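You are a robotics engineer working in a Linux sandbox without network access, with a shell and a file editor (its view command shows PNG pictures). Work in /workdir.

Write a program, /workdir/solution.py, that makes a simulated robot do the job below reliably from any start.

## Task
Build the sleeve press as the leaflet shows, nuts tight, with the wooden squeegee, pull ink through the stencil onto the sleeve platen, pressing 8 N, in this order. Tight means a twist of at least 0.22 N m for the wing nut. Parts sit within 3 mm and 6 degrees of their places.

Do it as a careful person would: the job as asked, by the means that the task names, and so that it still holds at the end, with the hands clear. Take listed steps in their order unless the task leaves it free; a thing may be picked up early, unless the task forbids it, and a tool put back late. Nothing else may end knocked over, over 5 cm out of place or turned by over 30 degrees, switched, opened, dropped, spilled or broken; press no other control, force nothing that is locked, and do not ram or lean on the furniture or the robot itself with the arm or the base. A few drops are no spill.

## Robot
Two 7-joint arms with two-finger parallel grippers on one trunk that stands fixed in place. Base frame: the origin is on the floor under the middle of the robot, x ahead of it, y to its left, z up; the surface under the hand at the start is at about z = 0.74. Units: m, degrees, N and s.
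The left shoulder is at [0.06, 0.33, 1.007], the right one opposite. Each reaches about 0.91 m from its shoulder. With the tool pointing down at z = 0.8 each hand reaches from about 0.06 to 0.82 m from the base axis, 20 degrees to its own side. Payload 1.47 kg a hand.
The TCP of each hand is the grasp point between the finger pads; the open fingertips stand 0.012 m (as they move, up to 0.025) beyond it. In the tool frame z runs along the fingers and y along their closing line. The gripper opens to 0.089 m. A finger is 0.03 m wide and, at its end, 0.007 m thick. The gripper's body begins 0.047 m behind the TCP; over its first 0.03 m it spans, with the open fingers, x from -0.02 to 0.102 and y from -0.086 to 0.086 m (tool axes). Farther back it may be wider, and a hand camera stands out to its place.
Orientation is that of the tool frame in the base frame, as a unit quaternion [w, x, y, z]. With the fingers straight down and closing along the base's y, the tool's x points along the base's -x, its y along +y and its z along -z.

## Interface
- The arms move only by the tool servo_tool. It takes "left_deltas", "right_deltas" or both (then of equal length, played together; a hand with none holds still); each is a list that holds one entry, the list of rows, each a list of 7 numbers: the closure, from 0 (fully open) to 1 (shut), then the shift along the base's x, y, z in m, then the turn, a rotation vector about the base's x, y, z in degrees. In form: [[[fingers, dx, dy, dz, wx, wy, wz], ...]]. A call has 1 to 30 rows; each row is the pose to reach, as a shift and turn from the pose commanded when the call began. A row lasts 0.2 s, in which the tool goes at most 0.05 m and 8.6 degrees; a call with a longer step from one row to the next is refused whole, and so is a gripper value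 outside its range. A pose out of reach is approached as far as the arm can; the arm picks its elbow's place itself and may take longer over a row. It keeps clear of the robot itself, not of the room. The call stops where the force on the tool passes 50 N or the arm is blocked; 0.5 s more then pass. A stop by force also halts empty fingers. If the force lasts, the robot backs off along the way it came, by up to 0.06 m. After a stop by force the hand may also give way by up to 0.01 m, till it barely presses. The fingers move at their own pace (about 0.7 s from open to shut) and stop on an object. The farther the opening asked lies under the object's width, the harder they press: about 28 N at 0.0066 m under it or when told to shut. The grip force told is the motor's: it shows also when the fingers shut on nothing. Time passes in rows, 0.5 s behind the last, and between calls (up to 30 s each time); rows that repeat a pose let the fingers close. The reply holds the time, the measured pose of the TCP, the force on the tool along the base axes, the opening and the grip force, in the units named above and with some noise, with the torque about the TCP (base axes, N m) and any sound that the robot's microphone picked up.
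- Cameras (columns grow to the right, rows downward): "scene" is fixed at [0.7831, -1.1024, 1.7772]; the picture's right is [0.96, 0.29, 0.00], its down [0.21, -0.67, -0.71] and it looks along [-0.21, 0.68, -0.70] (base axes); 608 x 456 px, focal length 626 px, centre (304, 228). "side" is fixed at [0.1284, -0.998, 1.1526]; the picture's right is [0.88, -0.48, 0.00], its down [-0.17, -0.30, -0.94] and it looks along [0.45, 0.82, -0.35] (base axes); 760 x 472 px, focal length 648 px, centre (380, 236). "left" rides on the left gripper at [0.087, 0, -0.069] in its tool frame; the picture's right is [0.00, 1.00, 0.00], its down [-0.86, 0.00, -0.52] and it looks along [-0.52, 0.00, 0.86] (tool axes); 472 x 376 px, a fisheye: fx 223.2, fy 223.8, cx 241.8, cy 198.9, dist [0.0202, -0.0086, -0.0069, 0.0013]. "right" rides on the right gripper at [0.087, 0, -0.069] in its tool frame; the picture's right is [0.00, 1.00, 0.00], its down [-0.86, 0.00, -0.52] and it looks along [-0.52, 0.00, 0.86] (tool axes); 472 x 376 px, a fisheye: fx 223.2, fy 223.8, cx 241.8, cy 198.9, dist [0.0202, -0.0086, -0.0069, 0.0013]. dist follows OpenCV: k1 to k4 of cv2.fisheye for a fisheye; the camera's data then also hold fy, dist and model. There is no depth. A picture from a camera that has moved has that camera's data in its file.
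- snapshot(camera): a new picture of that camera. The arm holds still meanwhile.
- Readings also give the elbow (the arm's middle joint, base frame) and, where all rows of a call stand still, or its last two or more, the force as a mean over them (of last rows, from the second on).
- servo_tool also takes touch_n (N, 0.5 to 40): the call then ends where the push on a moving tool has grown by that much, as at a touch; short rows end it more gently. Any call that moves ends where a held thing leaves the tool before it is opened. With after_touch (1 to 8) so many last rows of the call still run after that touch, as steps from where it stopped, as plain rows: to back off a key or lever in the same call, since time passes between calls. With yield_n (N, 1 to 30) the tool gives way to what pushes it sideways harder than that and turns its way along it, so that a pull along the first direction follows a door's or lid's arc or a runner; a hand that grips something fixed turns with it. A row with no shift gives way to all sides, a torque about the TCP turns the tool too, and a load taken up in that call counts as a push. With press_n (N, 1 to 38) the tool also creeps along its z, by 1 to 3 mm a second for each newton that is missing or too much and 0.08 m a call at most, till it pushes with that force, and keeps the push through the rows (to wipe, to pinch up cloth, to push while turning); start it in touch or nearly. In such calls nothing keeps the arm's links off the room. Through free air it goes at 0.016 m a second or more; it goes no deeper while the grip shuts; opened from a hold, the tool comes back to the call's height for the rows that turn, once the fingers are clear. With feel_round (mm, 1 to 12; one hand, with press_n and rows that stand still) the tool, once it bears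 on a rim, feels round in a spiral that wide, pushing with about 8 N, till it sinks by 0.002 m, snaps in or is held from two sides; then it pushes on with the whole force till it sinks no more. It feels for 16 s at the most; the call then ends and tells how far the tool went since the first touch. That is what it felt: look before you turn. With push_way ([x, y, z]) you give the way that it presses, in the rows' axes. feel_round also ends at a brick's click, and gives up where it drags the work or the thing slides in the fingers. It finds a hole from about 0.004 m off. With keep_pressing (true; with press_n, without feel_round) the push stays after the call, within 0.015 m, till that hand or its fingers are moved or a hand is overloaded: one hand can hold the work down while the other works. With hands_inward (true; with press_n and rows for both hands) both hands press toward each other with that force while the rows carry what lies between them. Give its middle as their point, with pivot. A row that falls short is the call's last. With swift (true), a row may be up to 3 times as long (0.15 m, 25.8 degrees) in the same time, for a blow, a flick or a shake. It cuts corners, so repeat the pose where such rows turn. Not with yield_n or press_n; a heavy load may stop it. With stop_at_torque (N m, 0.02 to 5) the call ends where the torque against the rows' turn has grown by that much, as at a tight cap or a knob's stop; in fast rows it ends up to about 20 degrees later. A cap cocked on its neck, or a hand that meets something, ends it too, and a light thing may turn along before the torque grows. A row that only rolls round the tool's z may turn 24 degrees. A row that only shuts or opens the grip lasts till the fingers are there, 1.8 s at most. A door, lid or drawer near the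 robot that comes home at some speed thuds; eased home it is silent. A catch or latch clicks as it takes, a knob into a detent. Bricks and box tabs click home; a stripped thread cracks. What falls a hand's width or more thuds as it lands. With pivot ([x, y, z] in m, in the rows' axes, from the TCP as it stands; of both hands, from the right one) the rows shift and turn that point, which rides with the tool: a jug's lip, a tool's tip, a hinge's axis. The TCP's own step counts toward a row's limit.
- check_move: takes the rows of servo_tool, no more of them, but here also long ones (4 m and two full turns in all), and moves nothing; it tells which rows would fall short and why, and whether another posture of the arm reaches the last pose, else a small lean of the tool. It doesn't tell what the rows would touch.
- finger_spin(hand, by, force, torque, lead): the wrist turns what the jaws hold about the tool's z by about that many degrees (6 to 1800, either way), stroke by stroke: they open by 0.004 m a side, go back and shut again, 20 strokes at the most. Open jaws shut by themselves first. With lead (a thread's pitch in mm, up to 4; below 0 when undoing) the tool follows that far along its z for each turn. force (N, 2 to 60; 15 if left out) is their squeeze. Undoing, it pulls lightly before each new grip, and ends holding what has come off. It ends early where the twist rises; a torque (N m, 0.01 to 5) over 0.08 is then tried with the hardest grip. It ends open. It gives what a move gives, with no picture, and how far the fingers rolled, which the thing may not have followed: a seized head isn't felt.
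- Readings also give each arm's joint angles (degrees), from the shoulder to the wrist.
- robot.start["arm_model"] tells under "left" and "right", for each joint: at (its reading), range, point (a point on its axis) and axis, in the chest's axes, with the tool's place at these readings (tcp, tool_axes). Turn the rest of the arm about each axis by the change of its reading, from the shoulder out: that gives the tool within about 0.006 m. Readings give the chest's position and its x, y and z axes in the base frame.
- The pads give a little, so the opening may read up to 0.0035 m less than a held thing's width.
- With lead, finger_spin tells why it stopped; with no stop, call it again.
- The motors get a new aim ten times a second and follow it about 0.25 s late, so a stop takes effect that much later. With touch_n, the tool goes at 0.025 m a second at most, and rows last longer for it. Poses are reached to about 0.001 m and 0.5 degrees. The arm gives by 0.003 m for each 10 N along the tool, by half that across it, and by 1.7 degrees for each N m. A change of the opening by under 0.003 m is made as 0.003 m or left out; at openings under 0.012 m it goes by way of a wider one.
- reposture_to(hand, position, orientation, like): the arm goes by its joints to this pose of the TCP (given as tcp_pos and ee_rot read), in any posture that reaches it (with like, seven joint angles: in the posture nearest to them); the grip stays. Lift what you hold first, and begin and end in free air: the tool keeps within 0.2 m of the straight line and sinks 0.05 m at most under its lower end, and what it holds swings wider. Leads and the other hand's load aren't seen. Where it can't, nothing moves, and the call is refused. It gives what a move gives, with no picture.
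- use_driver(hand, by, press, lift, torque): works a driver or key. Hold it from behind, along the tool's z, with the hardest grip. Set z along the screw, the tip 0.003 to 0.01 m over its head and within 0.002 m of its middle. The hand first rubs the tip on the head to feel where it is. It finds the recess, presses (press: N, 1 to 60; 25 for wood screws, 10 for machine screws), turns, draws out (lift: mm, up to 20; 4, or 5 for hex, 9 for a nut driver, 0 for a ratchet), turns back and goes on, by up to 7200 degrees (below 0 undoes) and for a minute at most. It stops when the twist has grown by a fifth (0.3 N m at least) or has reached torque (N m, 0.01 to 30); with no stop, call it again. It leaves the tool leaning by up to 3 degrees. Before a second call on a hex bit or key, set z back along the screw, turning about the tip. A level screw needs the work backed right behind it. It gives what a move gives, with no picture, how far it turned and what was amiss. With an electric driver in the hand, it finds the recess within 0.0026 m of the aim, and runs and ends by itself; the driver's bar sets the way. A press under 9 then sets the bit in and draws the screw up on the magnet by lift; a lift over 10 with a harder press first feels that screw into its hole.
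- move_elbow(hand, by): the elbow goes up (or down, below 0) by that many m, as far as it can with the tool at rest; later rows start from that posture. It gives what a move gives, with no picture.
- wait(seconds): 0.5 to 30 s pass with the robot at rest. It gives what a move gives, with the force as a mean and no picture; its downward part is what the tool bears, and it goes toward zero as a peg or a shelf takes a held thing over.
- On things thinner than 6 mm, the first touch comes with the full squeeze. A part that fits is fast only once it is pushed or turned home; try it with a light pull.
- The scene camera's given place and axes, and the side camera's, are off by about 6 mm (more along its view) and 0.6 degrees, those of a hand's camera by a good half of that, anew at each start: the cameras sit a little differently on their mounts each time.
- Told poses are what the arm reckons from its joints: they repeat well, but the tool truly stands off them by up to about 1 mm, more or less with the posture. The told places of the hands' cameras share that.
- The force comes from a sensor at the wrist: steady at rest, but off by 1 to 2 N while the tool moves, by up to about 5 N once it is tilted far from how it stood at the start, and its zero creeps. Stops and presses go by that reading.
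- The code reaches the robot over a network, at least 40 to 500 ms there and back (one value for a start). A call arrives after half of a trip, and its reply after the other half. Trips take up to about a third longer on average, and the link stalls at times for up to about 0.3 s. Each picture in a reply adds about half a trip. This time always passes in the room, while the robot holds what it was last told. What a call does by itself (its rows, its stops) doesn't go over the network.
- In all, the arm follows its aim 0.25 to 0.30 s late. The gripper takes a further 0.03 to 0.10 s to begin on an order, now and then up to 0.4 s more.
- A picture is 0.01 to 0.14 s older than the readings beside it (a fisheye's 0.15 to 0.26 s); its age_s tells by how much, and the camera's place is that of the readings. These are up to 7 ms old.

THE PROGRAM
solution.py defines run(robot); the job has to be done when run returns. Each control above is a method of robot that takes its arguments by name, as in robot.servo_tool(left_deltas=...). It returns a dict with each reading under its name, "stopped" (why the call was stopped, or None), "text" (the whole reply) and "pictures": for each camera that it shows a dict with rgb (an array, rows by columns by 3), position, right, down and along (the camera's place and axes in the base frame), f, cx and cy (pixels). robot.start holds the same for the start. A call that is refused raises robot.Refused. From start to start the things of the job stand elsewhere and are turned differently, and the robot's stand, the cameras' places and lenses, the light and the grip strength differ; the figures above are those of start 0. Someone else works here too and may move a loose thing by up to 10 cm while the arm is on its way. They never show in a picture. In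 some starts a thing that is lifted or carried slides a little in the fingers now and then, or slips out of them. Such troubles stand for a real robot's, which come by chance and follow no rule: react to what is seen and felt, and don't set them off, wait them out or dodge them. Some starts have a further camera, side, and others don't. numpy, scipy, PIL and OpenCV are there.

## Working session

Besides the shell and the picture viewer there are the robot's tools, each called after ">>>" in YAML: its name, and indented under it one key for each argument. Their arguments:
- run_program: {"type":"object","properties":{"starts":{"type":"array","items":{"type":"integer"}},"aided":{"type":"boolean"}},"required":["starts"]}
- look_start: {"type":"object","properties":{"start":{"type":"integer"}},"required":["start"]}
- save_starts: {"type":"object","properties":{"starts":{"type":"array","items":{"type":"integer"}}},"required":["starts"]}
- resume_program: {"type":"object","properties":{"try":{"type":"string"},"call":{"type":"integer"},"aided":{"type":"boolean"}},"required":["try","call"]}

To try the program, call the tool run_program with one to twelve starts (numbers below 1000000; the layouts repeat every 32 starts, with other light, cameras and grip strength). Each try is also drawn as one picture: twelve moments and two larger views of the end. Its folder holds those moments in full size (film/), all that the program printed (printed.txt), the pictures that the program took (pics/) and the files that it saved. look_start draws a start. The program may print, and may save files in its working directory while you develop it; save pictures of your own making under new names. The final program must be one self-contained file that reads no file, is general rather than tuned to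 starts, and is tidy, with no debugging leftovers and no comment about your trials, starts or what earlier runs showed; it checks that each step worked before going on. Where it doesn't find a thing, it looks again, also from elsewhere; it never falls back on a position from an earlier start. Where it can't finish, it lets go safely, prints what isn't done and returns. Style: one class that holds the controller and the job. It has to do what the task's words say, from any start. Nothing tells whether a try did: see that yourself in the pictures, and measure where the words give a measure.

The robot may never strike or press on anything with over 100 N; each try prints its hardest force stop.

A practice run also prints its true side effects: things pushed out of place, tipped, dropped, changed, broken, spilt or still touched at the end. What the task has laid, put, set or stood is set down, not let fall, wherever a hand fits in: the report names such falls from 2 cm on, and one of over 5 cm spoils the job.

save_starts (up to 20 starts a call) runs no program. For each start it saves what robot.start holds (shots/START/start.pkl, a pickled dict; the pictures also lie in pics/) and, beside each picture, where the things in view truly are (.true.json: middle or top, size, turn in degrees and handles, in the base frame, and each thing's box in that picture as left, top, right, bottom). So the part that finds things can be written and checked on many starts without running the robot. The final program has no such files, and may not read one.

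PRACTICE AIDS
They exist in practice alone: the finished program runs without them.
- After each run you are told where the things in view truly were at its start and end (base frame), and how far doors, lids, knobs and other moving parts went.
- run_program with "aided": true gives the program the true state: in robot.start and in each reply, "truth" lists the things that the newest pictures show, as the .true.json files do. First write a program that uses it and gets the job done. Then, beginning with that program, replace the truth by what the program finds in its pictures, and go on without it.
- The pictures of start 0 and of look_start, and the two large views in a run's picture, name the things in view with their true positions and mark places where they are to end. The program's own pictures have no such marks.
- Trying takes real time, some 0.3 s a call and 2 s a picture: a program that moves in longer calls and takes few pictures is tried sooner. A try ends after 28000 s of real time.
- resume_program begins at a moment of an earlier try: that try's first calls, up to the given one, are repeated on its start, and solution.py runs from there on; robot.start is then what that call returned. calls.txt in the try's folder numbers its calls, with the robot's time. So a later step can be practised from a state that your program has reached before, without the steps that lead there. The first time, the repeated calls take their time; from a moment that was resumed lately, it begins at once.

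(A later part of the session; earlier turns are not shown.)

```bash
cd /workdir; sed -n 520,560p dev/p5_job.py; cat dev/p1_geo.py dev/p2_model.py
```

```text
            places.remove(min(places, key=lambda place: norm(place - done[:3, 3])))

    def pull(self, part, place):
        """Pulls the held squeegee over the stencil and stands it back where it was."""
        self.go_over(place)
        free = self.reading('contact_force')
        if abs(self.descend(shifted(place, UP * -5), 9, 2) - 5) > 4:
            raise RuntimeError('the blade does not meet the stencil')
        options = dict(press_n=PRINT_FORCE, push_way=[0, 0, -1])
        self.follow([self.tool()] * 10, keep_pressing=True, **options)
        self.step(self.base[:3, 0] * (STROKE_END - STROKE_START), shift=5, **options)
        print(f"stroke pulled at {(self.reading('contact_force') - free)[2]:.1f} N")
        self.rise()
        self.set_down(self.load.origin)

    def work(self):
        steps = [('finding the press', self.get_bearings, ())]
        steps += [(f'fitting the {step[0]}', self.fit, step) for step in LEAFLET]
        steps += [('printing', self.bring, ('squeegee', [frame((STROKE_START, 0, 30), UP * turn) for turn in (90, 270)],
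                                            self.pull))]
        try:
            while steps:
                _, action, arguments = steps[0]
                action(*arguments)
                steps.pop(0)
        except (RuntimeError, self.robot.Refused) as setback:
            print(f'Gave up: {setback}. Not done: {", ".join(step[0] for step in steps)}.')
        self.park()


def run(robot):
    PressBuilder(robot).work()
"""Builds the sleeve press from its loose parts and pulls one print with the squeegee.

Lengths are in mm, angles in degrees, forces in N. A pose is a 4 x 4 matrix. A part's own frame has its origin in
the middle of its underside, z up and x along its length. The press frame has its origin in the middle of the base's
top and x toward the studs.
"""
from functools import lru_cache
from itertools import islice, product
from types import SimpleNamespace

import cv2
import numpy as np
from scipy.spatial import ConvexHull
from scipy.spatial.transform import Rotation

UP = np.array([0., 0., 1.])
DOWN = np.diag([-1., 1., -1.])
inv = np.linalg.inv
norm = np.linalg.norm


# ---------------------------------------------------------------- geometry

def rot(vector):
    return Rotation.from_rotvec(vector, degrees=True).as_matrix()


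def rotvec(matrix):
    return Rotation.from_matrix(matrix).as_rotvec(degrees=True)


def unit(v):
    return v / np.maximum(norm(v, axis=-1, keepdims=True), 1e-12)


def wrap(angle, period=360):
    return (angle + period / 2) % period - period / 2


def angle_between(a, b):
    return np.degrees(np.arccos(np.clip(np.sum(unit(a) * unit(b), axis=-1), -1, 1)))


def bearing(v):
    return np.degrees(np.arctan2(v[..., 1], v[..., 0]))


def frame(place=(0, 0, 0), turn=(0, 0, 0)):
    """A pose from a position and a rotation (vector or matrix)."""
    pose = np.eye(4)
    pose[:3, :3] = turn if np.ndim(turn) == 2 else rot(turn)
    pose[:3, 3] = place
    return pose


def apply(pose, points):
    return np.asarray(points) @ pose[:3, :3].T + pose[:3, 3]


def shifted(pose, by):
    return frame(pose[:3, 3] + by, pose[:3, :3])


def turned_about(pose, point, turn):
    return frame(point, turn) @ frame(-np.asarray(point)) @ pose


def swing(start, end):
    """The shortest rotation that takes one direction to another."""
    axis = np.cross(start, end)
    return rot((unit(axis) if norm(axis) > 1e-9 else np.array([1., 0, 0])) * angle_between(start, end))


def tool_turn(azimuth, lean=0.):
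    """Tool orientation with the camera's side toward azimuth; a positive lean raises the camera."""
    return rot([0, 0, azimuth + 180]) @ rot([0, lean, 0]) @ DOWN


def twist_of(turn):
    """The azimuth that the camera's side has once the tool is swung to point straight down."""
    return bearing(swing(turn[:, 2], -UP) @ turn[:, 0])


def box(xs, ys, zs):
    return np.array([[x, y, z] for x in xs for y in ys for z in zs], float)


def lattice(ranges, pitch):
    """Points all over the surface of a box."""
    axes = [np.linspace(a, b, int(abs(b - a) // pitch) + 2) for a, b in ranges]
    grid = np.stack(np.meshgrid(*axes, indexing='ij'), axis=-1)
    surface = np.ones(grid.shape[:3], bool)
    surface[1:-1, 1:-1, 1:-1] = False
    return grid[surface]


def lathe(profile, x=0., y=0., sides=32):
    """A convex solid of revolution from (radius, height) pairs."""
    angles = np.arange(sides) * 2 * np.pi / sides
    return np.array([[x + r * np.cos(a), y + r * np.sin(a), z] for r, z in profile for a in angles])


def slab(outline, thickness, side=1):
    """A convex plate in the x-z plane from (x, z) pairs, mirrored in x if side is -1."""
    return np.array([[side * x, y, z] for x, z in outline for y in (-thickness / 2, thickness / 2)], float)


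def fingertip(opening):
    """How far the fingertips stand beyond the TCP."""
    return np.sqrt(51.1 ** 2 - (opening / 2 - 10) ** 2) - 25.6


# ---------------------------------------------------------------- models

def make_shape(pieces, rims=(), pitch=1.5):
    """A rigid thing made of coloured convex solids, with points along its edges for matching against pictures.

    A rim is the mouth of a hole: (x, y, z, radius, 1 if it faces up or -1 if it faces down).
    """
    colours, solids = zip(*pieces)
    faces, edges = [], []
    for solid in solids:
        hull = ConvexHull(solid)
        faces.append(np.unique(hull.equations.round(5), axis=0))
        for i, (corners, neighbours) in enumerate(zip(hull.simplices, hull.neighbors)):
            for k, j in enumerate(neighbours):
                first, second = hull.equations[i, :3], hull.equations[j, :3]
                if j > i and first @ second < 0.9999:
                    a, b = solid[np.delete(corners, k)]
                    count = max(1, round(norm(b - a) / pitch))
                    edges += [[a + (b - a) * (n + 0.5) / count, unit(b - a), first, second] for n in range(count)]
    creases = len(edges)
    for x, y, z, radius, facing in rims:
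        for a in np.linspace(0, 2 * np.pi, 20, endpoint=False):
            edges.append([[x + radius * np.cos(a), y + radius * np.sin(a), z], [-np.sin(a), np.cos(a), 0],
                          facing * UP, facing * UP])
    edge, tangent, first, second = np.array(edges).transpose(1, 0, 2)
    sharp = np.sum(first * second, axis=1) < 0.8
    sharp[creases:] = True
    points = np.vstack(solids)
    centre = (points.min(0) + points.max(0)) / 2
    return SimpleNamespace(colours=colours, solids=solids, points=points, centre=centre, faces=faces, edge=edge,
                           radius=norm(points - centre, axis=1).max(), tangent=tangent, first=first, second=second,
                           sharp=sharp)


def hides(shape, points, eye):
    """Which of the points the shape hides from the eye; all in its own frame."""
    hidden = np.zeros(len(points), bool)
    for faces in shape.faces:
        height = points @ faces[:, :3].T + faces[:, 3]
        rate = (eye - points) @ faces[:, :3].T
        crossing = -height / np.where(abs(rate) < 1e-9, 1e-9, rate)
        hidden |= np.where(rate < 0, crossing, 0).max(1).clip(0) < np.where(rate >= 0, crossing, 1).min(1)
    return hidden


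def visible_edges(shape, eye):
    """The shape's edge points that are seen from the eye, and which of them lie on an outline."""
    first = np.sum(shape.first * (eye - shape.edge), axis=1)
    second = np.sum(shape.second * (eye - shape.edge), axis=1)
    outline = first * second < 0
    index = np.flatnonzero(outline | (shape.sharp & (first > 0) & (second > 0)))
    index = index[~hides(shape, shape.edge[index] + 0.25 * unit(shape.first[index] + shape.second[index]), eye)]
    return index, outline[index]


def holes(xs, radius, bottom=None, top=None):
    return [(x, 0, z, radius, facing) for x in xs for z, facing in ((bottom, -1), (top, 1)) if z is not None]


TABLE_LEVEL, BOARD_LEVEL, TABLE_EDGE = -30, -18, -204
STAND_DEPTH, STAND_WIDTH, STAND_HEIGHT = 194, 420, 265
POSTS = [(60, -365), (60, -421)]
STUDS = [(105, -105), (105, 105)]
PEGS = [(-110, -55), (-110, 55)]
WING = [(8, 3.5), (16, 6.5), (19, 13.5), (18, 20), (12.5, 20), (7.5, 9.5)]
HANDLE = [(-28, 25), (28, 25), (28, 71), (24, 75), (-24, 75), (-28, 71)]
CHEEK = [(9, 0), (29, 0), (29, 19), (19, 23), (9, 19)]

BASE = make_shape([('walnut', box((-130, 130), (-140, 140), (-18, 0)))]
                  + [('metal', lathe([(4, 0), (4, 42), (3, 44)], x, y, 16)) for x, y in STUDS]
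                  + [('metal', lathe([(4, 0), (4, 19), (2, 26)], x, 0, 16)) for x in (-45, 35)]
                  + [('metal', lathe([(3.75, 0), (3.75, 6), (1.5, 12)], x, y, 16)) for x, y in PEGS], pitch=4)
BOARD = make_shape([('board', box((-165, 165), (-450, 450), (TABLE_LEVEL, BOARD_LEVEL)))]
                   + [('pine', box((40 + s * 6, 40 + s * 20), (175, 245), (BOARD_LEVEL, 1))) for s in (1, -1)]
                   + [('pine', box((x - 9, x + 9), (275, 435), (BOARD_LEVEL, -10))) for x in (-55, 125)]
                   + [('pine', lathe([(r, BOARD_LEVEL), (r, top)], x, y, 12))
                      for x, y in POSTS for r, top in ((7, -9), (3.5, 1))], pitch=20)
SHAPES = {
    'spacer': make_shape([('black', lathe([(10, 0), (10, 18)]))], holes([0], 4.5, 0, 18)),
    'rail': make_shape([('redwood', box((-125, 125), (-19, 19), (0, 12)))]
                       + [('metal', lathe([(2.5, 12), (2.5, 19), (1.5, 21)], x, 0, 8)) for x in (-20, 20)],
                       holes([-105, 105], 5, 0, 12), pitch=3),
    'washer': make_shape([('metal', lathe([(12, 0), (12, 3)]))], holes([0], 4.5, 0, 3)),
    'nut': make_shape([('metal', lathe([(8, 0), (8, 10)], sides=24))] + [('metal', slab(WING, 3, s)) for s in (1, -1)],
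                      holes([0], 4, 0, 10), pitch=1.2),
    'fork': make_shape([('yellow', box((-29, 29), (-8, 8), (0, 4)))]
                       + [('yellow', slab(CHEEK, 16, s)) for s in (1, -1)], holes([-20, 20], 3.5, 0)),
    'riser': make_shape([('pine', box((-58, 58), (-18, 18), (0, 17)))], holes([-40, 40], 5, 0, 17), pitch=2.5),
    'platen': make_shape([('black', box((-75, 75), (-28, 28), (9, 12))), ('pine', box((-75, 75), (-28, 28), (0, 9)))],
                         holes([-40, 40], 5, 0), pitch=3),
    'pad': make_shape([('blue', lathe([(15, 0), (15, 30)])),
                       ('metal', lathe([(3, 30), (3, 38), (1.2, 43)], sides=12))], holes([0], 4, 0)),
    'screen': make_shape([('metal', box((-100, 100), (s * 57, s * 75), (0, 18))) for s in (1, -1)]
                         + [('metal', box((s * 82, s * 100), (-75, 75), (0, 18))) for s in (1, -1)]
                         + [('metal', box((100, 118), (-7, 7), (9, 17)))], pitch=4),
    'squeegee': make_shape([('redwood', slab(HANDLE, 22)),
                            ('yellow', box((-30, 30), (-4, 4), (0, 25)))], pitch=2),
}

# The ways in which each part can rest: (tilt about its x, roll about its z, the turn after which it looks the same).
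RESTS = {
    'spacer': [(0, 0, 0), (90, 0, 180)],
    'rail': [(0, 0, 180)],
    'washer': [(0, 0, 0)],
    'nut': [(0, 0, 180), (90, 0, 360), (92, 18, 360), (92, -18, 360), (119, 0, 360), (180, 0, 180)],
    'fork': [(0, 0, 180), (90, 0, 360)],
    'riser': [(0, 0, 180), (90, 0, 180)],
    'platen': [(0, 0, 180)],
    'pad': [(0, 0, 0), (90, 0, 360)],
    'screen': [(0, 0, 360)],
    'squeegee': [(0, 0, 180), (90, 0, 360)],
}

# Each material's log brightness and two log tints relative to the board's, then their spreads.
COLOURS = {
    'board': ((-0.03, 0, 0), (0.16, 0.018, 0.011)),
    'table': ((-0.17, -0.27, -0.11), (0.3, 0.028, 0.022)),
    'walnut': ((-0.55, 0.02, 0.09), (0.17, 0.045, 0.016)),
    'redwood': ((-0.46, 0.16, 0.125), (0.19, 0.06, 0.025)),
    'pine': ((-0.2, 0.19, 0), (0.22, 0.04, 0.02)),
    'black': ((-0.95, -0.24, 0.03), (0.22, 0.06, 0.02)),
    'metal': ((0, -0.2, 0.02), (0.28, 0.06, 0.017)),
    'blue': ((-0.35, -0.84, -0.11), (0.3, 0.13, 0.06)),
    'yellow': ((-0.25, 0.7, -0.36), (0.32, 0.2, 0.13)),
}
TINTS = np.array([[1 / 3, 1 / 3, 1 / 3], [0.55, 0.28, -0.83], [0.83, -1.38, 0.55]], np.float32)


OPEN, WRIST_HEIGHT, WRIST_OFFSET = 88.8, 247, 76
CAMERA = np.array([87., 0, -69])


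def gripper_boxes(narrowest, widest):
    """Boxes in the tool frame round the fingers as they move between two openings, then round the rest of the hand."""
    tip, half = fingertip(narrowest), widest / 2
    fingers, rest = [], []
    for s in (1, -1):
        fingers += [((-15.5, 15.5), (s * narrowest / 2, s * (half + 7)), (tip - 40, tip)),
                    ((-7.5, 7.5), (s * (half + 7), s * (half + 15)), (tip - 40, tip - 12))]
        rest += [((-15, 15), (s * half, s * (half + 24)), (tip - 60, tip - 36)),
                 ((-13, 13), (s * half, s * (half + 44)), (-95, tip - 58))]
    rest += [((-26, 26), (-53, 53), (-95, -47)), ((-39, 39), (-53, 53), (-200, -95)),
             ((-58, -34), (-19, 19), (-122, -86)), ((70, 114), (-20, 20), (-108, -62))]
    return fingers, rest


@lru_cache(maxsize=64)
def gripper_points(narrowest, widest):
    """Points on the fingers, then on the rest of the hand and wherever the wrist may be, in the tool frame."""
    fingers, rest = gripper_boxes(narrowest, widest)
    wrist = [rot([0, 0, a]) @ ([WRIST_OFFSET, 0, -WRIST_HEIGHT] + rot([0, b, 0]) @ [45, 0, 0])
             for a in range(-125, 126, 10) for b in range(0, 360, 30)]
    return np.vstack([lattice(b, 4) for b in fingers]), np.vstack([lattice(b, 12) for b in rest] + [wrist])
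```

```bash
cd /workdir; cat dev/p4_plan.py
```

```text
# ---------------------------------------------------------------- planning

SAFE_LEVEL = 72
MAP_CORNER, MAP_CELL, MAP_SIZE = np.array([-300., -640]), 2, (640, 380)
ROUND = range(0, 180, 15)

# How to hold an upright part: (turns of the closing line about the part's z, width, middle of the grip, how far the
# fingertips go below that middle).
UPRIGHT_HOLDS = {
    'spacer': [(ROUND, 20, (0, 0, 9), 6)],
    'rail': [([0], 38, (x, 0, 7), 5) for x in range(-80, 81, 20)],
    'washer': [(ROUND, 24, (0, 0, 2.2), 3.7)],
    'nut': [([0], 3, (0, 0, 16), 4.5)],
    'fork': [([0], 16, (0, 0, 11), 8), ([90], 58, (0, 0, 11), 8)],
    'riser': [([0], 36, (x, 0, 9), 7) for x in range(-30, 31, 15)],
    'platen': [([0], 56, (x, 0, 7), 5) for x in range(-45, 46, 15)],
    'pad': [(ROUND, 30, (0, 0, 19), 11)],
    'screen': [([0], 18, (0, y, 10), 7) for y in (-66, 66)],
    'squeegee': [([0], 22, (0, 0, 58), 18)],
}
# How to hold a lying part: (the part's axis along which the fingers close, or None for across a round part, width,
# the middle of the grip on the part's z, how far the fingertips go below that middle, how far above it they may end).
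LYING_HOLDS = {
    'spacer': [(None, 20, 9, 8, -1.2), (2, 18, 9, 8, 5)],
    'nut': [(0, 38, 13.5, 14, 1), (2, 20, 10, 6, 1)],
    'fork': [(0, 58, 11, 6, 3), (2, 23, 11.5, 6, 3)],
    'pad': [(None, 30, 17, 11, -1.2)],
    'squeegee': [(0, 56, 55, 9, 3)],
}


def tilt_of(pose):
    return angle_between(pose[:3, 2], UP)


def stand_level(stand, points, margin):
    """The height of the leaflet's stand, whose face leans back, within a margin of points of the press frame."""
    x, y, _ = np.moveaxis(apply(inv(stand), points), -1, 0)
    rise = np.clip(2 * (x + STAND_DEPTH / 2 + 8 + margin), 0, STAND_HEIGHT + margin)
    return TABLE_LEVEL + rise * (abs(y) < STAND_WIDTH / 2 + margin)


def height_maps(base, stand, things):
    """How high things stand over the press frame: exactly, with a narrow margin round them and with a wide one."""
    heights = np.full(MAP_SIZE, TABLE_LEVEL, np.float32)
    solids = [apply(inv(base) @ pose, solid) for shape, pose in [(BOARD, base), (BASE, base), *things]
              for solid in shape.solids]
    for solid in sorted(solids, key=lambda solid: solid[:, 2].max()):
        paint(heights, (solid[:, :2] - MAP_CORNER) / MAP_CELL, round(solid[:, 2].max(), 1))
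    y, x = np.indices(MAP_SIZE) * MAP_CELL + MAP_CORNER[::-1, None, None]
    heights = np.maximum(heights, np.float32(stand_level(stand, np.dstack([x, y, 0 * x]), 6)))
    return SimpleNamespace(base=base, back=inv(base), exact=heights, narrow=cv2.dilate(heights, disc(2)),
                           wide=cv2.dilate(heights, disc(8)))


def disc(radius):
    return cv2.getStructuringElement(cv2.MORPH_ELLIPSE, (2 * round(radius / MAP_CELL) + 1,) * 2)


def height_under(heights, points):
    cells = ((points[:, :2] - MAP_CORNER) / MAP_CELL).round().astype(int).clip(0, np.array(MAP_SIZE[::-1]) - 1)
    return heights[cells[:, 1], cells[:, 0]]


def sunk(heights, pose, points):
    """How far the points, at a pose in the press frame, would have to rise to clear a height map."""
    points = apply(pose, points)
    return np.max(height_under(heights, points) - points[:, 2])


def hand_sunk(ground, tool, width):
    """How far a hand that grips a width would have to rise: for its fingers, for its body, and to have ample room."""
    fingers, rest = gripper_points(width, opening_for(width))
    tool = ground.back @ tool
    return sunk(ground.narrow, tool, fingers), sunk(ground.wide, tool, rest) + 3, sunk(ground.wide, tool, fingers)


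def opening_for(width):
    return max(width + 9, 14)


def holds(name, pose):
    """The ways to hold a part. Each has a frame in the middle of the grip, with y along the closing line."""
    if tilt_of(pose) < 35:
        for turns, width, middle, depth in UPRIGHT_HOLDS[name]:
            for turn in turns:
                yield SimpleNamespace(frame=pose @ frame(middle, turn * UP), width=width, depth=depth, slack=-1.2,
                                      contacts=[apply(pose, middle)], cost=(middle[0] / 27) ** 2)
        return
    for axis, width, middle, depth, slack in LYING_HOLDS.get(name, []):
        line = unit(np.cross(UP, pose[:3, 2])) if axis is None else pose[:3, axis]
        point = apply(pose, UP * middle)
        for share in (0, 0.3, 0.55, 1) if name == 'nut' and abs(line[2]) > 0.1 else (1,):
            y = unit(line * [1, 1, share])
            x = unit(np.cross(y, UP))
            if abs(y[2]) < 0.6:
                yield SimpleNamespace(frame=frame(point, np.transpose([x, y, np.cross(x, y)])), width=width,
                                      depth=depth, slack=slack, contacts=point + np.outer([1, -1], line) * width / 2,
                                      cost=4 * abs(y[2]) + 3 * (name == 'nut' and axis == 2))


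def grasps(name, pose, ground):
    """Tool poses that hold a part well and touch nothing else."""
    upright = tilt_of(pose) < 35
    leans = (0, 7, 14, 21, 28, -7, -14, -21) if upright else (0, -7, -14, -20, -26, 10, 20)
    shifts = (0, -8, 8) if upright else range(-12, 13, 2)
    for hold, azimuth, lean, shift in product(holds(name, pose), (0, 180), leans, shifts):
        turn = tool_turn(azimuth, lean)
        past = max((hold.depth - 15.5 * abs(turn[2, 0]) + shift * turn[2, 0]) / -turn[2, 2], 3)
        tool = hold.frame @ frame(turn @ [shift, 0, past - fingertip(hold.width)], turn)
        fingers, body, ample = hand_sunk(ground, tool, hold.width)
        rise = max(0, fingers + 0.6, body)
        tool = shifted(tool, UP * rise)
        x, _, z = apply(inv(tool), hold.contacts).T
        aside, below = 15.5 - abs(x).max(), fingertip(hold.width) - z.max()
        if aside > 1.2 and below > -hold.slack:
            cost = hold.cost + 0.8 * max(0, 4 - min(aside, below)) + 1.5 * (ample > max(rise, fingers + 0.5))
            yield SimpleNamespace(tool=tool, width=hold.width, lean=lean, in_part=inv(pose) @ tool,
                                  grounded=fingers - rise > -1.2,
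                                  cost=cost + (0.08 * abs(lean) + 0.1 * abs(shift) + 0.3 * rise) * upright)


def nudges(name, pose, ground):
    """Strokes of the shut fingers that push a part out of a tight place: (cost, start pose, end pose)."""
    points = apply(pose, SHAPES[name].edge)
    centre, fingers = points.mean(0), gripper_points(0, 0)[0]
    for azimuth in range(0, 360, 15):
        turn = tool_turn(azimuth)
        way = turn[:, 0]
        along, across = ((points - centre) @ turn[:, :2]).T
        start = frame(centre + way * (along[abs(across) < 16].min() - 19), turn)
        start = shifted(start, UP * (1 + max(sunk(ground.narrow, ground.back @ shifted(start, way * k), fingers)
                                             for k in (0, 13, 26))))
        caught = points[abs(across) < 6, 2].max() - start[2, 3] + fingertip(0)
        after = apply(ground.back, points + 22 * way)
        if caught > 2.5 and after[:, 0].min() > TABLE_EDGE and sunk(ground.exact, np.eye(4), after) < 1.5:
            crowd = np.mean(height_under(ground.wide, after) > after[:, 2].min() + 3)
            yield crowd + 1 / caught, start, shifted(start, way * 26)


def wrist_distance(shoulder, tool):
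    x, y, z = (shoulder - tool[:3, 3]) @ tool[:3, :3]
    return np.hypot(np.hypot(x, y) - WRIST_OFFSET, z + WRIST_HEIGHT)


def winding(shoulder, tool):
    """Roughly how far the wrist is rolled from the middle of its range."""
    return wrap(twist_of(tool[:3, :3]) - bearing(tool[:3, 3] - shoulder))


def strain(shoulder, tool, base):
    """A cost for how near a tool pose, and the way down to it, come to the arm's limits."""
    above = shifted(tool, UP * max(0, base[2, 3] + SAFE_LEVEL + 28 - tool[2, 3]))
    low, high = wrist_distance(shoulder, tool), wrist_distance(shoulder, above)
    if max(low, high) > 646 or low < 95:
        return np.inf
    return (max(0, high - 620) / 8 + max(0, 160 - low) / 15 + max(0, abs(winding(shoulder, tool)) - 100) / 30)


def easiest(shoulder, tool, base):
    """The tool pose, or the one half a turn from it, whichever suits the arm better."""
    return min(tool, tool @ frame(turn=UP * 180), key=lambda pose: strain(shoulder, pose, base))


def within_reach(shoulder, place, farthest=680):
    """The nearest place at the same height that the hand reaches pointing straight down."""
    out = (place - shoulder) * [1, 1, 0]
    return place + unit(out) * (np.clip(norm(out), 235, farthest) - norm(out))


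def route(shoulder, start, roll, end):
    """Poses from start to end that keep away from the shoulder and turn the way that the wrist's range allows."""
    places = start[:3, 3], end[:3, 3]
    first = roll + wrap(winding(shoulder, start) - roll)
    turn = winding(shoulder, end) - first
    whole = abs(turn + wrap(bearing(places[1] - shoulder) - bearing(places[0] - shoulder)))
    count = int(max(norm(places[1] - places[0]) / 42, (whole + angle_between(start[:3, 2], end[:3, 2])) / 7.8)) + 1
    nearest = min(260, *(norm((place - shoulder)[:2]) for place in places))
    poses = []
    for share in np.arange(1, count + 1) / count:
        place = places[0] + share * (places[1] - places[0])
        out = (place - shoulder) * [1, 1, 0]
        axis = start[:3, 2] + share * (end[:3, 2] - start[:3, 2])
        poses.append(frame(place + unit(out) * max(0, nearest - norm(out)),
                           swing(-UP, axis) @ tool_turn(bearing(out) + first + share * turn)))
    return poses


def spaced(poses, shift, turn):
    """The poses after the first, with more filled in so that no step is longer than the given shift and turn."""
    filled = []
    for a, b in zip(poses, poses[1:]):
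        move, spin = b[:3, 3] - a[:3, 3], rotvec(b[:3, :3] @ a[:3, :3].T)
        count = int(max(norm(move) / shift, norm(spin) / turn)) + 1
        filled += [frame(a[:3, 3] + move * k / count, rot(spin * k / count) @ a[:3, :3]) for k in range(1, count + 1)]
    return filled


def fittings(shoulder, name, options, goals, ground):
    """Plans that take a part straight to one of the goal poses."""
    for grasp in options:
        places = [(strain(shoulder, goal @ grasp.in_part, ground.base), k) for k, goal in enumerate(goals)]
        for cost, k in sorted(places)[:2]:
            place = goals[k] @ grasp.in_part
            if cost < np.inf and max(hand_sunk(ground, place, grasp.width)[:2]) < (5 if name == 'washer' else 0):
                yield SimpleNamespace(grasp=grasp, goal=goals[k], place=place, cost=grasp.cost + cost)


def free_spots(name, ground):
    """Places on the base or the board with level, free ground round them."""
    radius = SHAPES[name].radius
    around = disc(radius + 17 if radius < 50 else 22)
    level = cv2.dilate(ground.exact, around) - cv2.erode(ground.exact, around) < 0.5
    spots = box(range(-140, 141, 20), range(-420, 421, 20), [0])
    spots[:, 2] = ground_level(spots)
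    return apply(ground.base, spots[height_under(level, spots)
                                    & (abs(height_under(ground.exact, spots) - spots[:, 2]) < 0.5)])


def set_down_turns(name, grasp):
    """The leans with which a held part can be set down, each with a cost that favours leaving it upright."""
    for lean in (grasp.lean, 46, 52, 58, 64, 69):
        turn = tool_turn(0, lean)
        pose = frame(turn=turn) @ inv(grasp.in_part)
        tilt = min(tilt_of(pose), 180 - tilt_of(pose)) if name == 'spacer' else tilt_of(pose)
        drop = np.min(apply(pose, SHAPES[name].points)[:, 2]) - turn[2, 2] * fingertip(grasp.width) + 15.5 * abs(turn[2, 0])
        if drop < 14 or lean == grasp.lean:
            stands = tilt < (3 if name == 'squeegee' else 27)
            yield lean, (0.002 * tilt ** 2 if stands else 9 + 0.03 * tilt) + 0.03 * abs(lean) + 0.15 * max(0, drop)


def set_downs(shoulder, name, grasp, lean, spots, ground):
    """Tool poses that put a held part down on one of the spots."""
    shape = SHAPES[name]
    held = apply(inv(grasp.in_part), shape.edge)
    middle = apply(inv(grasp.in_part), shape.centre)
    for spot in spots:
        outward = bearing(spot - shoulder)
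        azimuths = outward + np.array([90, -90, 65, -65, 115, -115] if lean > 40 else [0, 45, -45, 90, -90])
        if shape.radius > 50:
            azimuths = bearing(ground.base[:3, 0]) + np.array([90, -90, 0])
        for azimuth in azimuths:
            turn = tool_turn(azimuth, lean)
            lowest = min(np.min(held @ turn[2]), np.min(gripper_points(grasp.width, grasp.width)[0] @ turn[2]))
            tool = frame(spot - [*(turn @ middle)[:2], lowest], turn)
            if strain(shoulder, tool, ground.base) < 2.5:
                _, body, ample = hand_sunk(ground, tool, grasp.width)
                if max(body, ample, sunk(ground.wide, ground.back @ tool, held)) < 1.5:
                    yield tool
                    break


def stagings(shoulder, name, options, spots, ground):
    """Plans that set a part down on one of the spots, upright if they can; the best first."""
    ways = sorted(((grasp.cost + cost, k, lean) for k, grasp in enumerate(options)
                   for lean, cost in set_down_turns(name, grasp)))
    tried = {}
    for cost, k, lean in ways:
        kind = lean, options[k].lean, options[k].width
        tried[kind] = tried.get(kind, 0) + 1
        if tried[kind] <= 2:
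            for place in islice(set_downs(shoulder, name, options[k], lean, spots, ground), 0, 7, 6):
                yield SimpleNamespace(grasp=options[k], goal=None, place=place, cost=cost)
```

```bash
cd /workdir; cat dev/p3_vis.py
```

```text
# ---------------------------------------------------------------- pictures

def make_view(picture, mount=np.eye(4)):
    """One picture of a hand camera. `told` is the camera's pose as the robot tells it, `pose` the corrected one."""
    axes = Rotation.from_matrix(np.transpose([picture['right'], picture['down'], picture['along']]))
    told = frame(np.array(picture['position']) * 1000, axes.as_matrix())
    view = SimpleNamespace(told=told, pose=told @ mount, image=np.asarray(picture['rgb'], np.float32),
                           focal=np.array([picture['f'], picture['fy']]), lens=[*picture['dist'][::-1], 1],
                           middle=np.array([picture['cx'], picture['cy']]) - 0.5, chances=None, creases=True)
    view.usable = np.zeros(view.image.shape[:2], np.uint8)
    view.usable[3:-3, 3:-3] = pixel_rays(view)[3:-3, 3:-3, 2] > 0.51
    return view


def project(view, points, pose=None):
    pose = view.pose if pose is None else pose
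    ray = (points - pose[:3, 3]) @ pose[:3, :3]
    across = np.hypot(ray[..., 0], ray[..., 1]) + 1e-9
    angle = np.arctan2(across, ray[..., 2]).clip(0, 1.5)
    return ray[..., :2] * (angle * np.polyval(view.lens, angle ** 2) / across)[..., None] * view.focal + view.middle


def pixel_rays(view):
    """Each pixel's direction in the camera's frame."""
    flat = (np.stack(np.indices(view.image.shape[:2])[::-1], axis=-1) - view.middle) / view.focal
    angles = np.linspace(0, 1.5, 200)
    angle = np.interp(norm(flat, axis=-1), angles * np.polyval(view.lens, angles ** 2), angles)
    return np.dstack([unit(flat) * np.sin(angle)[..., None], np.cos(angle)])


def paint(canvas, pixels, value, margin=0):
    """Fills the convex hull of the pixel positions."""
    outline = cv2.convexHull((pixels * 8).round().astype(np.int32))
    cv2.fillConvexPoly(canvas, outline, value, shift=3)
    if margin:
        cv2.polylines(canvas, [outline], True, value, 2 * margin + 1, shift=3)


def sample(image, pixels):
    """The image's values at any array of pixel positions; 0 outside it."""
    shape = pixels.shape[:-1]
    if not pixels.size:
        return np.zeros(shape + image.shape[2:], image.dtype)
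    grid = pixels.reshape(shape[0], -1, 2).astype(np.float32)
    return cv2.remap(image, grid, None, cv2.INTER_LINEAR).reshape(shape + image.shape[2:])


def match_edges(shape, pose, view, reach, others=()):
    """Pairs the shape's visible edge points with the picture's edges within `reach` pixels of them."""
    eye = view.pose[:3, 3]
    index, outline = visible_edges(shape, apply(inv(pose), eye))
    points = apply(pose, shape.edge[index])
    pixels = project(view, points)
    keep = (sample(view.usable, pixels) > 0) & (outline | view.creases)
    for other, other_pose in others:
        back = inv(other_pose)
        keep &= ~hides(other, apply(back, points + 0.5 * unit(eye - points)), apply(back, eye))
    index, points, pixels = index[keep], points[keep], pixels[keep]
    along = unit(project(view, points + 0.1 * shape.tangent[index] @ pose[:3, :3].T) - pixels)
    across = along[:, ::-1] * [1, -1]
    steps = np.arange(-reach - 1, reach + 1.1, 0.5)
    line = pixels[:, None] + across[:, None] * steps[:, None]
    values = sum(sample(view.image, line + k * along[:, None]) for k in (-1, 0, 1)) / 3
    slope = norm(values[:, 3:] + values[:, 2:-1] - values[:, 1:-2] - values[:, :-3], axis=2) / 2
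    steps = (steps[3:] + steps[:-3]) / 2
    peak = (slope[:, 1:-1] >= slope[:, 2:]) & (slope[:, 1:-1] > slope[:, :-2])
    merit = peak * np.sqrt(slope[:, 1:-1]) * np.exp(-0.5 * (steps[1:-1] / reach) ** 2)
    best, rows = merit.argmax(1) + 1, np.arange(len(index))
    before, at, after = (slope[rows, best + k] for k in (-1, 0, 1))
    offset = steps[best] + 0.25 * (before - after) / np.minimum(before - 2 * at + after, -1e-6)
    weight = np.clip(at / 15, 0, 1) * peak[rows, best - 1]
    return SimpleNamespace(view=view, points=shape.edge[index], across=across, offset=offset, weight=weight,
                           found=pixels + across * offset[:, None], outline=outline[keep])


def misfit(match, pose, camera=None):
    return np.sum((project(match.view, apply(pose, match.points), camera) - match.found) * match.across, axis=1)


def robust_step(errors, values, weights, spread, scale):
    """One Gauss-Newton step on `values` that is little swayed by errors over `scale`; `spread` is their prior."""
    start = errors(values)
    slopes = np.stack([(errors(values + 0.01 * e) - start) / 0.01 for e in np.eye(len(values))], axis=1)
    stiffness = 1 / np.square(spread)
    step = np.zeros(len(values))
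    for _ in range(4):
        trust = weights / (1 + ((start + slopes @ step) / scale) ** 2)
        step = -np.linalg.solve(slopes.T @ (slopes * trust[:, None]) + np.diag(stiffness),
                                slopes.T @ (trust * start) + stiffness * values)
    return values + step


def edge_support(matches):
    """The share of the outline that has a clear edge right on it in the pictures."""
    hits = np.concatenate([(m.weight * np.exp(-0.5 * (m.offset / 0.7) ** 2))[m.outline] for m in matches])
    return hits.sum() / max(len(hits), 20)


def refine(shape, pose, views, spread=(5, 5, 2, 10, 10, 10), reaches=(4, 3, 2, 2, 1.5), others=()):
    """Moves a shape until its edges lie on those of the pictures. Returns its pose and its edge support."""
    centre = apply(pose, shape.centre)

    def moved(v):
        return shifted(turned_about(pose, centre, v[3:]), v[:3])

    values = np.zeros(6)
    for reach in reaches:
        matches = [match_edges(shape, moved(values), view, reach, others) for view in views]
        values = robust_step(lambda v: np.concatenate([misfit(m, moved(v)) for m in matches]), values,
                             np.concatenate([m.weight for m in matches]), spread, reach / 4)
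    return moved(values), edge_support(matches)


def calibrate(views, base, mount, height_spread, reaches):
    """Finds how a hand camera really sits on its mount, together with the base's pose, from pictures of the base."""
    def unpack(v):
        return mount @ frame(v[:3], v[3:6]), shifted(turned_about(base, base[:3, 3], v[9] * UP), v[6:9])

    def errors(v):
        new_mount, new_base = unpack(v)
        return np.concatenate([misfit(m, new_base, m.view.told @ new_mount) for m in matches])

    values = np.zeros(10)
    for reach in reaches:
        matches = [match_edges(BASE, unpack(values)[1], view, reach) for view in views]
        values = robust_step(errors, values, np.concatenate([m.weight for m in matches]),
                             [4, 4, 4, 0.5, 0.5, 0.5, 20, 20, height_spread, 5], reach / 4)
        for view in views:
            view.pose = view.told @ unpack(values)[0]
    return (*unpack(values), edge_support(matches))


def plane_grid(centre, half, pitch):
    """A square grid of points on a level plane; rows run along y and columns along x."""
    steps = np.arange(-half, half + 1) * pitch
    return centre + np.stack([*np.meshgrid(steps, steps), np.zeros((len(steps),) * 2)], axis=-1)


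def colour_features(view):
    return np.log(cv2.GaussianBlur(view.image, (0, 0), 0.8) + 8) @ TINTS.T


def find_base(views, level):
    """A rough pose of the press: a dark square on a long, light board that is redder than the table."""
    pitch, centre = 4, np.array([520., 0, level])
    grid = plane_grid(centre, 200, pitch)
    x, y = (plane_grid(np.zeros(3), 130, pitch)[..., k] for k in (0, 1))
    best = -np.inf, None
    layers = []
    for view in views:
        pixels = project(view, grid)
        seen = sample(view.usable, pixels).astype(np.float32)
        features = sample(colour_features(view), pixels)
        for weights in ([1, 0, -4], [0, 0, 4]):
            value = features @ np.float32(weights)
            around = cv2.GaussianBlur(value * seen, (0, 0), 5) / (cv2.GaussianBlur(seen, (0, 0), 5) + 1e-6)
            layers.append(seen * np.clip(value - around, -0.15, 0.15))
    for yaw in range(-30, 31, 3):
        u, v, _ = np.moveaxis(np.stack([x, y, 0 * x], axis=-1) @ rot([0, 0, yaw]), -1, 0)
        out_of_base = np.maximum(abs(u) - 130, abs(v) - 140)
        out_of_board = np.maximum(abs(u) - 165, abs(v) - 450)
        templates = [np.sign(d) * (abs(d) < 16) for d in (out_of_base, -out_of_board)]
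        score = sum(cv2.matchTemplate(sum(layers[k::2]), templates[k].astype(np.float32), cv2.TM_CCORR) * weight
                    for k, weight in enumerate((1, 0.4)))
        _, top, _, (column, row) = cv2.minMaxLoc(score)
        if top > best[0]:
            best = top, frame(grid[row + 130, column + 130], [0, 0, yaw])
    return best[1]


def backdrop(view, base):
    """What lies behind each pixel: 1 the table, 2 the board, 3 the base, 0 anything else."""
    camera = inv(base) @ view.pose
    rays = pixel_rays(view) @ camera[:3, :3].T
    labels = np.zeros(view.usable.shape, np.uint8)
    for label, level, near, far, wide in ((1, TABLE_LEVEL, TABLE_EDGE + 2, 330, 620), (2, BOARD_LEVEL, -165, 165, 450),
                                          (3, 0, -130, 130, 140)):
        x, y, _ = np.moveaxis(camera[:3, 3] + rays * (level - camera[2, 3]) / np.minimum(rays[..., 2:], -1e-3), -1, 0)
        labels[(x > near) & (x < far) & (abs(y) < wide)] = label
    return labels


def colour_chances(view, base):
    """For each material, how likely each pixel is to show it. Table, board and base serve as the white balance."""
    if view.chances is None:
        features, view.backdrop = colour_features(view), backdrop(view, base)
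        ground = (view.backdrop * view.usable)[::4, ::4]
        excess = features[::4, ::4] - np.float32([COLOURS[k][0] for k in ('board', 'table', 'board', 'walnut')])[ground]
        worth = np.float32([0, 0.1, 1, 0.5])[ground]
        trials = excess[ground > 0][::max(1, np.count_nonzero(ground) // 60)]

        def trust(light):
            return worth * np.exp(-0.5 * np.square((excess - light) / np.float32([0.3, 0.04, 0.03])).sum(2))

        light = usual = max(trials, key=lambda trial: trust(trial).sum(), default=np.zeros(3, np.float32))
        for _ in range(3):
            weight = trust(light)
            usual = (excess * weight[..., None]).sum((0, 1)) / (weight.sum() + 1e-6)
            light = ((cv2.GaussianBlur(excess * weight[..., None], (0, 0), 8) + 0.01 * usual)
                     / (cv2.GaussianBlur(weight, (0, 0), 8) + 0.01)[..., None])
        features -= cv2.resize(light, features.shape[1::-1])
        odds = {name: (1 + np.square((features - mean) / spread).sum(2) / 6) ** -4.5 / spread.prod()
                for name, (mean, spread) in zip(COLOURS, np.float32(list(COLOURS.values())))}
        total = sum(odds.values()) + 0.1
        view.chances = {name: value / total for name, value in odds.items()}
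    return view.chances


def find_stand(views, base):
    """The pose of the leaflet's stand in the press frame: the wide oblong behind the board where no table shows."""
    pitch = 4
    grid = plane_grid(np.array([310., 0, TABLE_LEVEL]), 100, pitch)
    table = np.zeros(grid.shape[:2], np.float32)
    for view in views:
        pixels = project(view, apply(base, grid))
        table = np.maximum(table, sample(colour_chances(view, base)['table'] * view.usable, pixels))
    table = (2 * table - 1) * (grid[..., 0] > 172)
    best = -np.inf, None
    for yaw in range(-18, 19, 2):
        x, y, _ = np.moveaxis(plane_grid(np.zeros(3), 65, pitch) @ rot([0, 0, yaw]), -1, 0)
        outside = np.maximum(-x - STAND_DEPTH / 2, abs(y) - STAND_WIDTH / 2)
        template = np.sign(outside) * (abs(outside) < 20) * (x < 0)
        _, top, _, (column, row) = cv2.minMaxLoc(cv2.matchTemplate(table, np.float32(template), cv2.TM_CCORR))
        if top > best[0]:
            best = top, frame(grid[row + 65, column + 65], [0, 0, yaw])
    return best[1]


def evidence(view, base, colour, others):
    """Per pixel: from 1 where the colour is seen to -1 where it isn't; 0 where it may belong to something else."""
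    values = 2 * colour_chances(view, base)[colour] - 1
    telling = view.usable.copy()
    if colour in ('metal', 'black'):
        telling[(view.backdrop == 0) & (values > -0.5)] = 0
    if colour == 'redwood':
        paint(telling, project(view, apply(base, lattice([(-130, 130), (-140, 140), (BOARD_LEVEL, 0)], 30))), 0, 2)
    for solid, own in zip(BASE.solids + BOARD.solids, BASE.colours + BOARD.colours):
        if own == colour:
            paint(telling, project(view, apply(base, solid)), 0, 1)
    for shape, pose in others:
        paint(telling, project(view, apply(pose, shape.edge)), 0, 1)
    return values * telling


def colour_view(view, seen):
    """A stand-in for a view that shows only the outlines of a part's colours."""
    image = np.dstack(list(seen.values())) * 20
    usable = cv2.erode(np.uint8(image[..., 0] != 0), np.ones((5, 5)))
    return SimpleNamespace(**{**vars(view), 'image': image, 'usable': usable, 'creases': False})


def silhouettes(shape, pose, eye, centre, half, pitch):
    """For each of the shape's colours, where it shows when cast from the eye onto a plane_grid."""
    names = list(dict.fromkeys(shape.colours))
    canvas = np.zeros((2 * half + 1,) * 2, np.uint8)
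    solids = [apply(pose, solid) - eye for solid in shape.solids]
    for k in np.argsort([-norm(solid.mean(0)) for solid in solids]):
        cast = eye[:2] + solids[k][:, :2] * (centre[2] - eye[2]) / solids[k][:, 2:]
        paint(canvas, (cast - centre[:2]) / pitch + half, names.index(shape.colours[k]) + 1)
    return {name: np.float32(canvas == k + 1) for k, name in enumerate(names)}


def sharpness(view, point):
    """A weight for what a view tells about a place: little from afar, nothing from low down."""
    ray = view.pose[:3, 3] - point
    return (unit(ray)[..., 2] > 0.45) * unit(ray)[..., 2] * (100 / norm(ray, axis=-1)) ** 2


def overlap(shape, pose, views, maps):
    """How well the shape's silhouettes agree with the colours in the pictures, from 0 to 1."""
    centre, pitch = apply(pose, shape.centre), max(0.7, shape.radius / 60)
    half = int(1.6 * shape.radius / pitch) + 8
    shared = joint = whole = 1e-6
    for view, seen in zip(views, maps):
        pixels, weight = project(view, plane_grid(centre, half, pitch)), sharpness(view, centre)
        masks = silhouettes(shape, pose, view.pose[:3, 3], centre, half, pitch)
        body = sum(masks.values())
        fringe = cv2.dilate(body, np.ones((17, 17))) - body
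        for colour, mask in masks.items():
            values = sample(seen[colour], pixels)
            shared += weight * np.sum(mask * values.clip(0))
            joint += weight * np.sum(mask * abs(values) + fringe * values.clip(0) * (colour == shape.colours[0]))
            whole += weight * mask.sum()
    return shared / max(joint, 0.25 * whole)


def resting(shape, foot, tilt, roll, yaw):
    """The pose in which a shape rests on level ground with its middle over `foot`."""
    turn = rot([0, 0, yaw]) @ rot([tilt, 0, 0]) @ rot([0, 0, roll])
    return frame(foot - [*(turn @ shape.centre)[:2], np.min(shape.points @ turn[2])], turn)


def guesses(name, views, maps, foot, reach):
    """Resting poses of a part within `reach` of a point on the ground that best explain the colours seen there."""
    shape, found = SHAPES[name], []
    pitch = max(1., shape.radius / 35)
    half, slack = int(1.5 * shape.radius / pitch) + 3, int(reach / pitch)
    for tilt, roll, period in RESTS[name]:
        centre = np.append(foot[:2], apply(resting(shape, foot, tilt, roll, 0), shape.solids[0])[:, 2].mean())
        grid = plane_grid(centre, half + slack, pitch)
        patches = [{colour: sample(image, project(view, grid)) for colour, image in seen.items()}
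                   for view, seen in zip(views, maps)]
        scored = []
        for yaw in np.arange(0, period or 1, 15 if shape.radius < 40 else 6):
            pose, score = resting(shape, foot, tilt, roll, yaw), 0
            for view, patch in zip(views, patches):
                for colour, mask in silhouettes(shape, pose, view.pose[:3, 3], centre, half, pitch).items():
                    score = score + sharpness(view, centre) * cv2.matchTemplate(patch[colour], mask, cv2.TM_CCORR)
            _, top, _, place = cv2.minMaxLoc(np.float32(score))
            scored.append((top, shifted(pose, [*(np.array(place) - slack) * pitch, 0])))
        peaks = [entry for k, entry in enumerate(scored)
                 if entry[0] >= max(scored[k - 1][0], scored[(k + 1) % len(scored)][0])]
        found += sorted(peaks, key=lambda entry: -entry[0])[:2]
    return found


def levels_at(place, name):
    """The heights in the press frame of the surfaces that a part at this place may rest on."""
    x, y = np.abs(place[:2])
    if name == 'screen':
        return [-10]
    if name == 'washer' and min(norm(place[:2] - post) for post in POSTS) < 15:
        return [-9]
    return [level for level, there in ((0, x < 135 and y < 145),
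                                       (BOARD_LEVEL, (x > 120 or y > 130) and x < 180 and y < 465),
                                       (TABLE_LEVEL, x > 155 or y > 440)) if there]


def ground_level(points):
    """The height of the table, board or base under points of the press frame."""
    x, y = abs(points[..., 0]), abs(points[..., 1])
    return np.where((x < 130) & (y < 140), 0, np.where((x < 165) & (y < 450), BOARD_LEVEL, TABLE_LEVEL))


def freedoms(name, pose):
    """How far a fit may move a resting part, each with a doubt: on flat ground it can't tilt, over an edge it can."""
    around = apply(pose, SHAPES[name].points)[:, None] + box((-4, 4), (-4, 4), [0])
    give = {'nut': 2, 'washer': 0.5}.get(name, 0.05)
    return [((5, 5, 0.5, give, give, 10), 0)] + [((5, 5, 4, 10, 10, 10), 0.05)] * bool(np.ptp(ground_level(around)))


def settled(name, pose):
    """A fitted pose in the press frame, moved up or down onto the ground if that is close."""
    points = apply(pose, SHAPES[name].edge)
    gap = min([np.min(points[:, 2] - level) for level in (*levels_at(points.mean(0), name), ground_level(points))], key=abs)
    return shifted(pose, -UP * gap * (abs(gap) < 3.5))


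def hot_spots(name, views, maps, base, near, reach):
    """Places in the press frame where patches of a part's colour and size show, the clearest first."""
    shape, pitch = SHAPES[name], 3
    blur = {'rail': 4, 'riser': 5, 'platen': 7, 'screen': 25}.get(name, 2)
    grid = plane_grid(UP * (BOARD_LEVEL + {'squeegee': 50}.get(name, shape.centre[2])), 190, pitch)[:, 115:-95]
    x, y, points = grid[..., 0], grid[..., 1], apply(base, grid)
    values = [sample(seen[shape.colours[0]], project(view, points)) for view, seen in zip(views, maps)]
    weights = [sharpness(view, points) for view in views]
    heat = (sum(w * v.clip(0) for w, v in zip(weights, values))
            / (sum(w * abs(v) for w, v in zip(weights, values)) + 0.02))
    heat *= (x > TABLE_EDGE - 5) & ((x < 180) | (abs(y) > 340) | (name == 'rail'))
    heat = cv2.GaussianBlur(np.float32(heat), (0, 0), blur)
    heat -= cv2.GaussianBlur(heat, (0, 0), 3 * blur) * (name != 'screen')
    if near is not None:
        heat *= norm(points[..., :2] - near[:2], axis=-1) < reach
    least = max(0.03, 0.25 * heat.max())
    while heat.max() > least:
        column, row = cv2.minMaxLoc(heat)[3]
        cv2.circle(heat, (column, row), int((5 + 1.4 * shape.radius) / pitch), 0, -1)
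        yield grid[row, column]


def locate(name, views, base, others, near=None, reach=0):
    """Looks for a part, everywhere or within `reach` of a place. Returns what might be it, the likeliest first."""
    shape, found = SHAPES[name], []
    maps = [{colour: evidence(view, base, colour, others) for colour in dict.fromkeys(shape.colours)} for view in views]
    for place in islice(hot_spots(name, views, maps, base, near, reach), 2 if shape.radius > 35 else 6):
        point = apply(base, place)
        worth = [sharpness(view, point) * sample(view.usable, project(view, point[None]))[0] for view in views]
        rank = [k for k in np.argsort(worth)[::-1][:4] if worth[k] > 0]
        chosen, seen = [views[k] for k in rank], [maps[k] for k in rank]
        outlines = [colour_view(views[k], maps[k]) for k in rank]
        options = [guess for level in levels_at(place, name) if rank
                   for guess in guesses(name, chosen, seen, apply(base, [*place[:2], level]), 8 + 0.8 * shape.radius)]
        options.sort(key=lambda guess: -guess[0])
        for guess in [pose for score, pose in options[:6] if score > 0.6 * options[0][0]]:
            for spread, doubt in freedoms(name, inv(base) @ guess):
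                pose, _ = refine(shape, guess, outlines, spread, (12, 10, 7, 5) if shape.radius > 35 else (6, 4))
                pose, support = refine(shape, pose, chosen, spread, (3, 2, 2, 1.5), [(BASE, base), *others])
                agreement = overlap(shape, pose, chosen, seen)
                pose = base @ settled(name, inv(base) @ pose)
                found.append(SimpleNamespace(pose=pose, centre=apply(pose, shape.centre), agreement=agreement,
                                             support=support, merit=agreement + support - doubt))
    distinct = []
    for fit in sorted(found, key=lambda fit: -fit.merit):
        if all(norm(fit.centre - other.centre) > 0.9 * shape.radius for other in distinct):
            distinct.append(fit)
    return distinct
```

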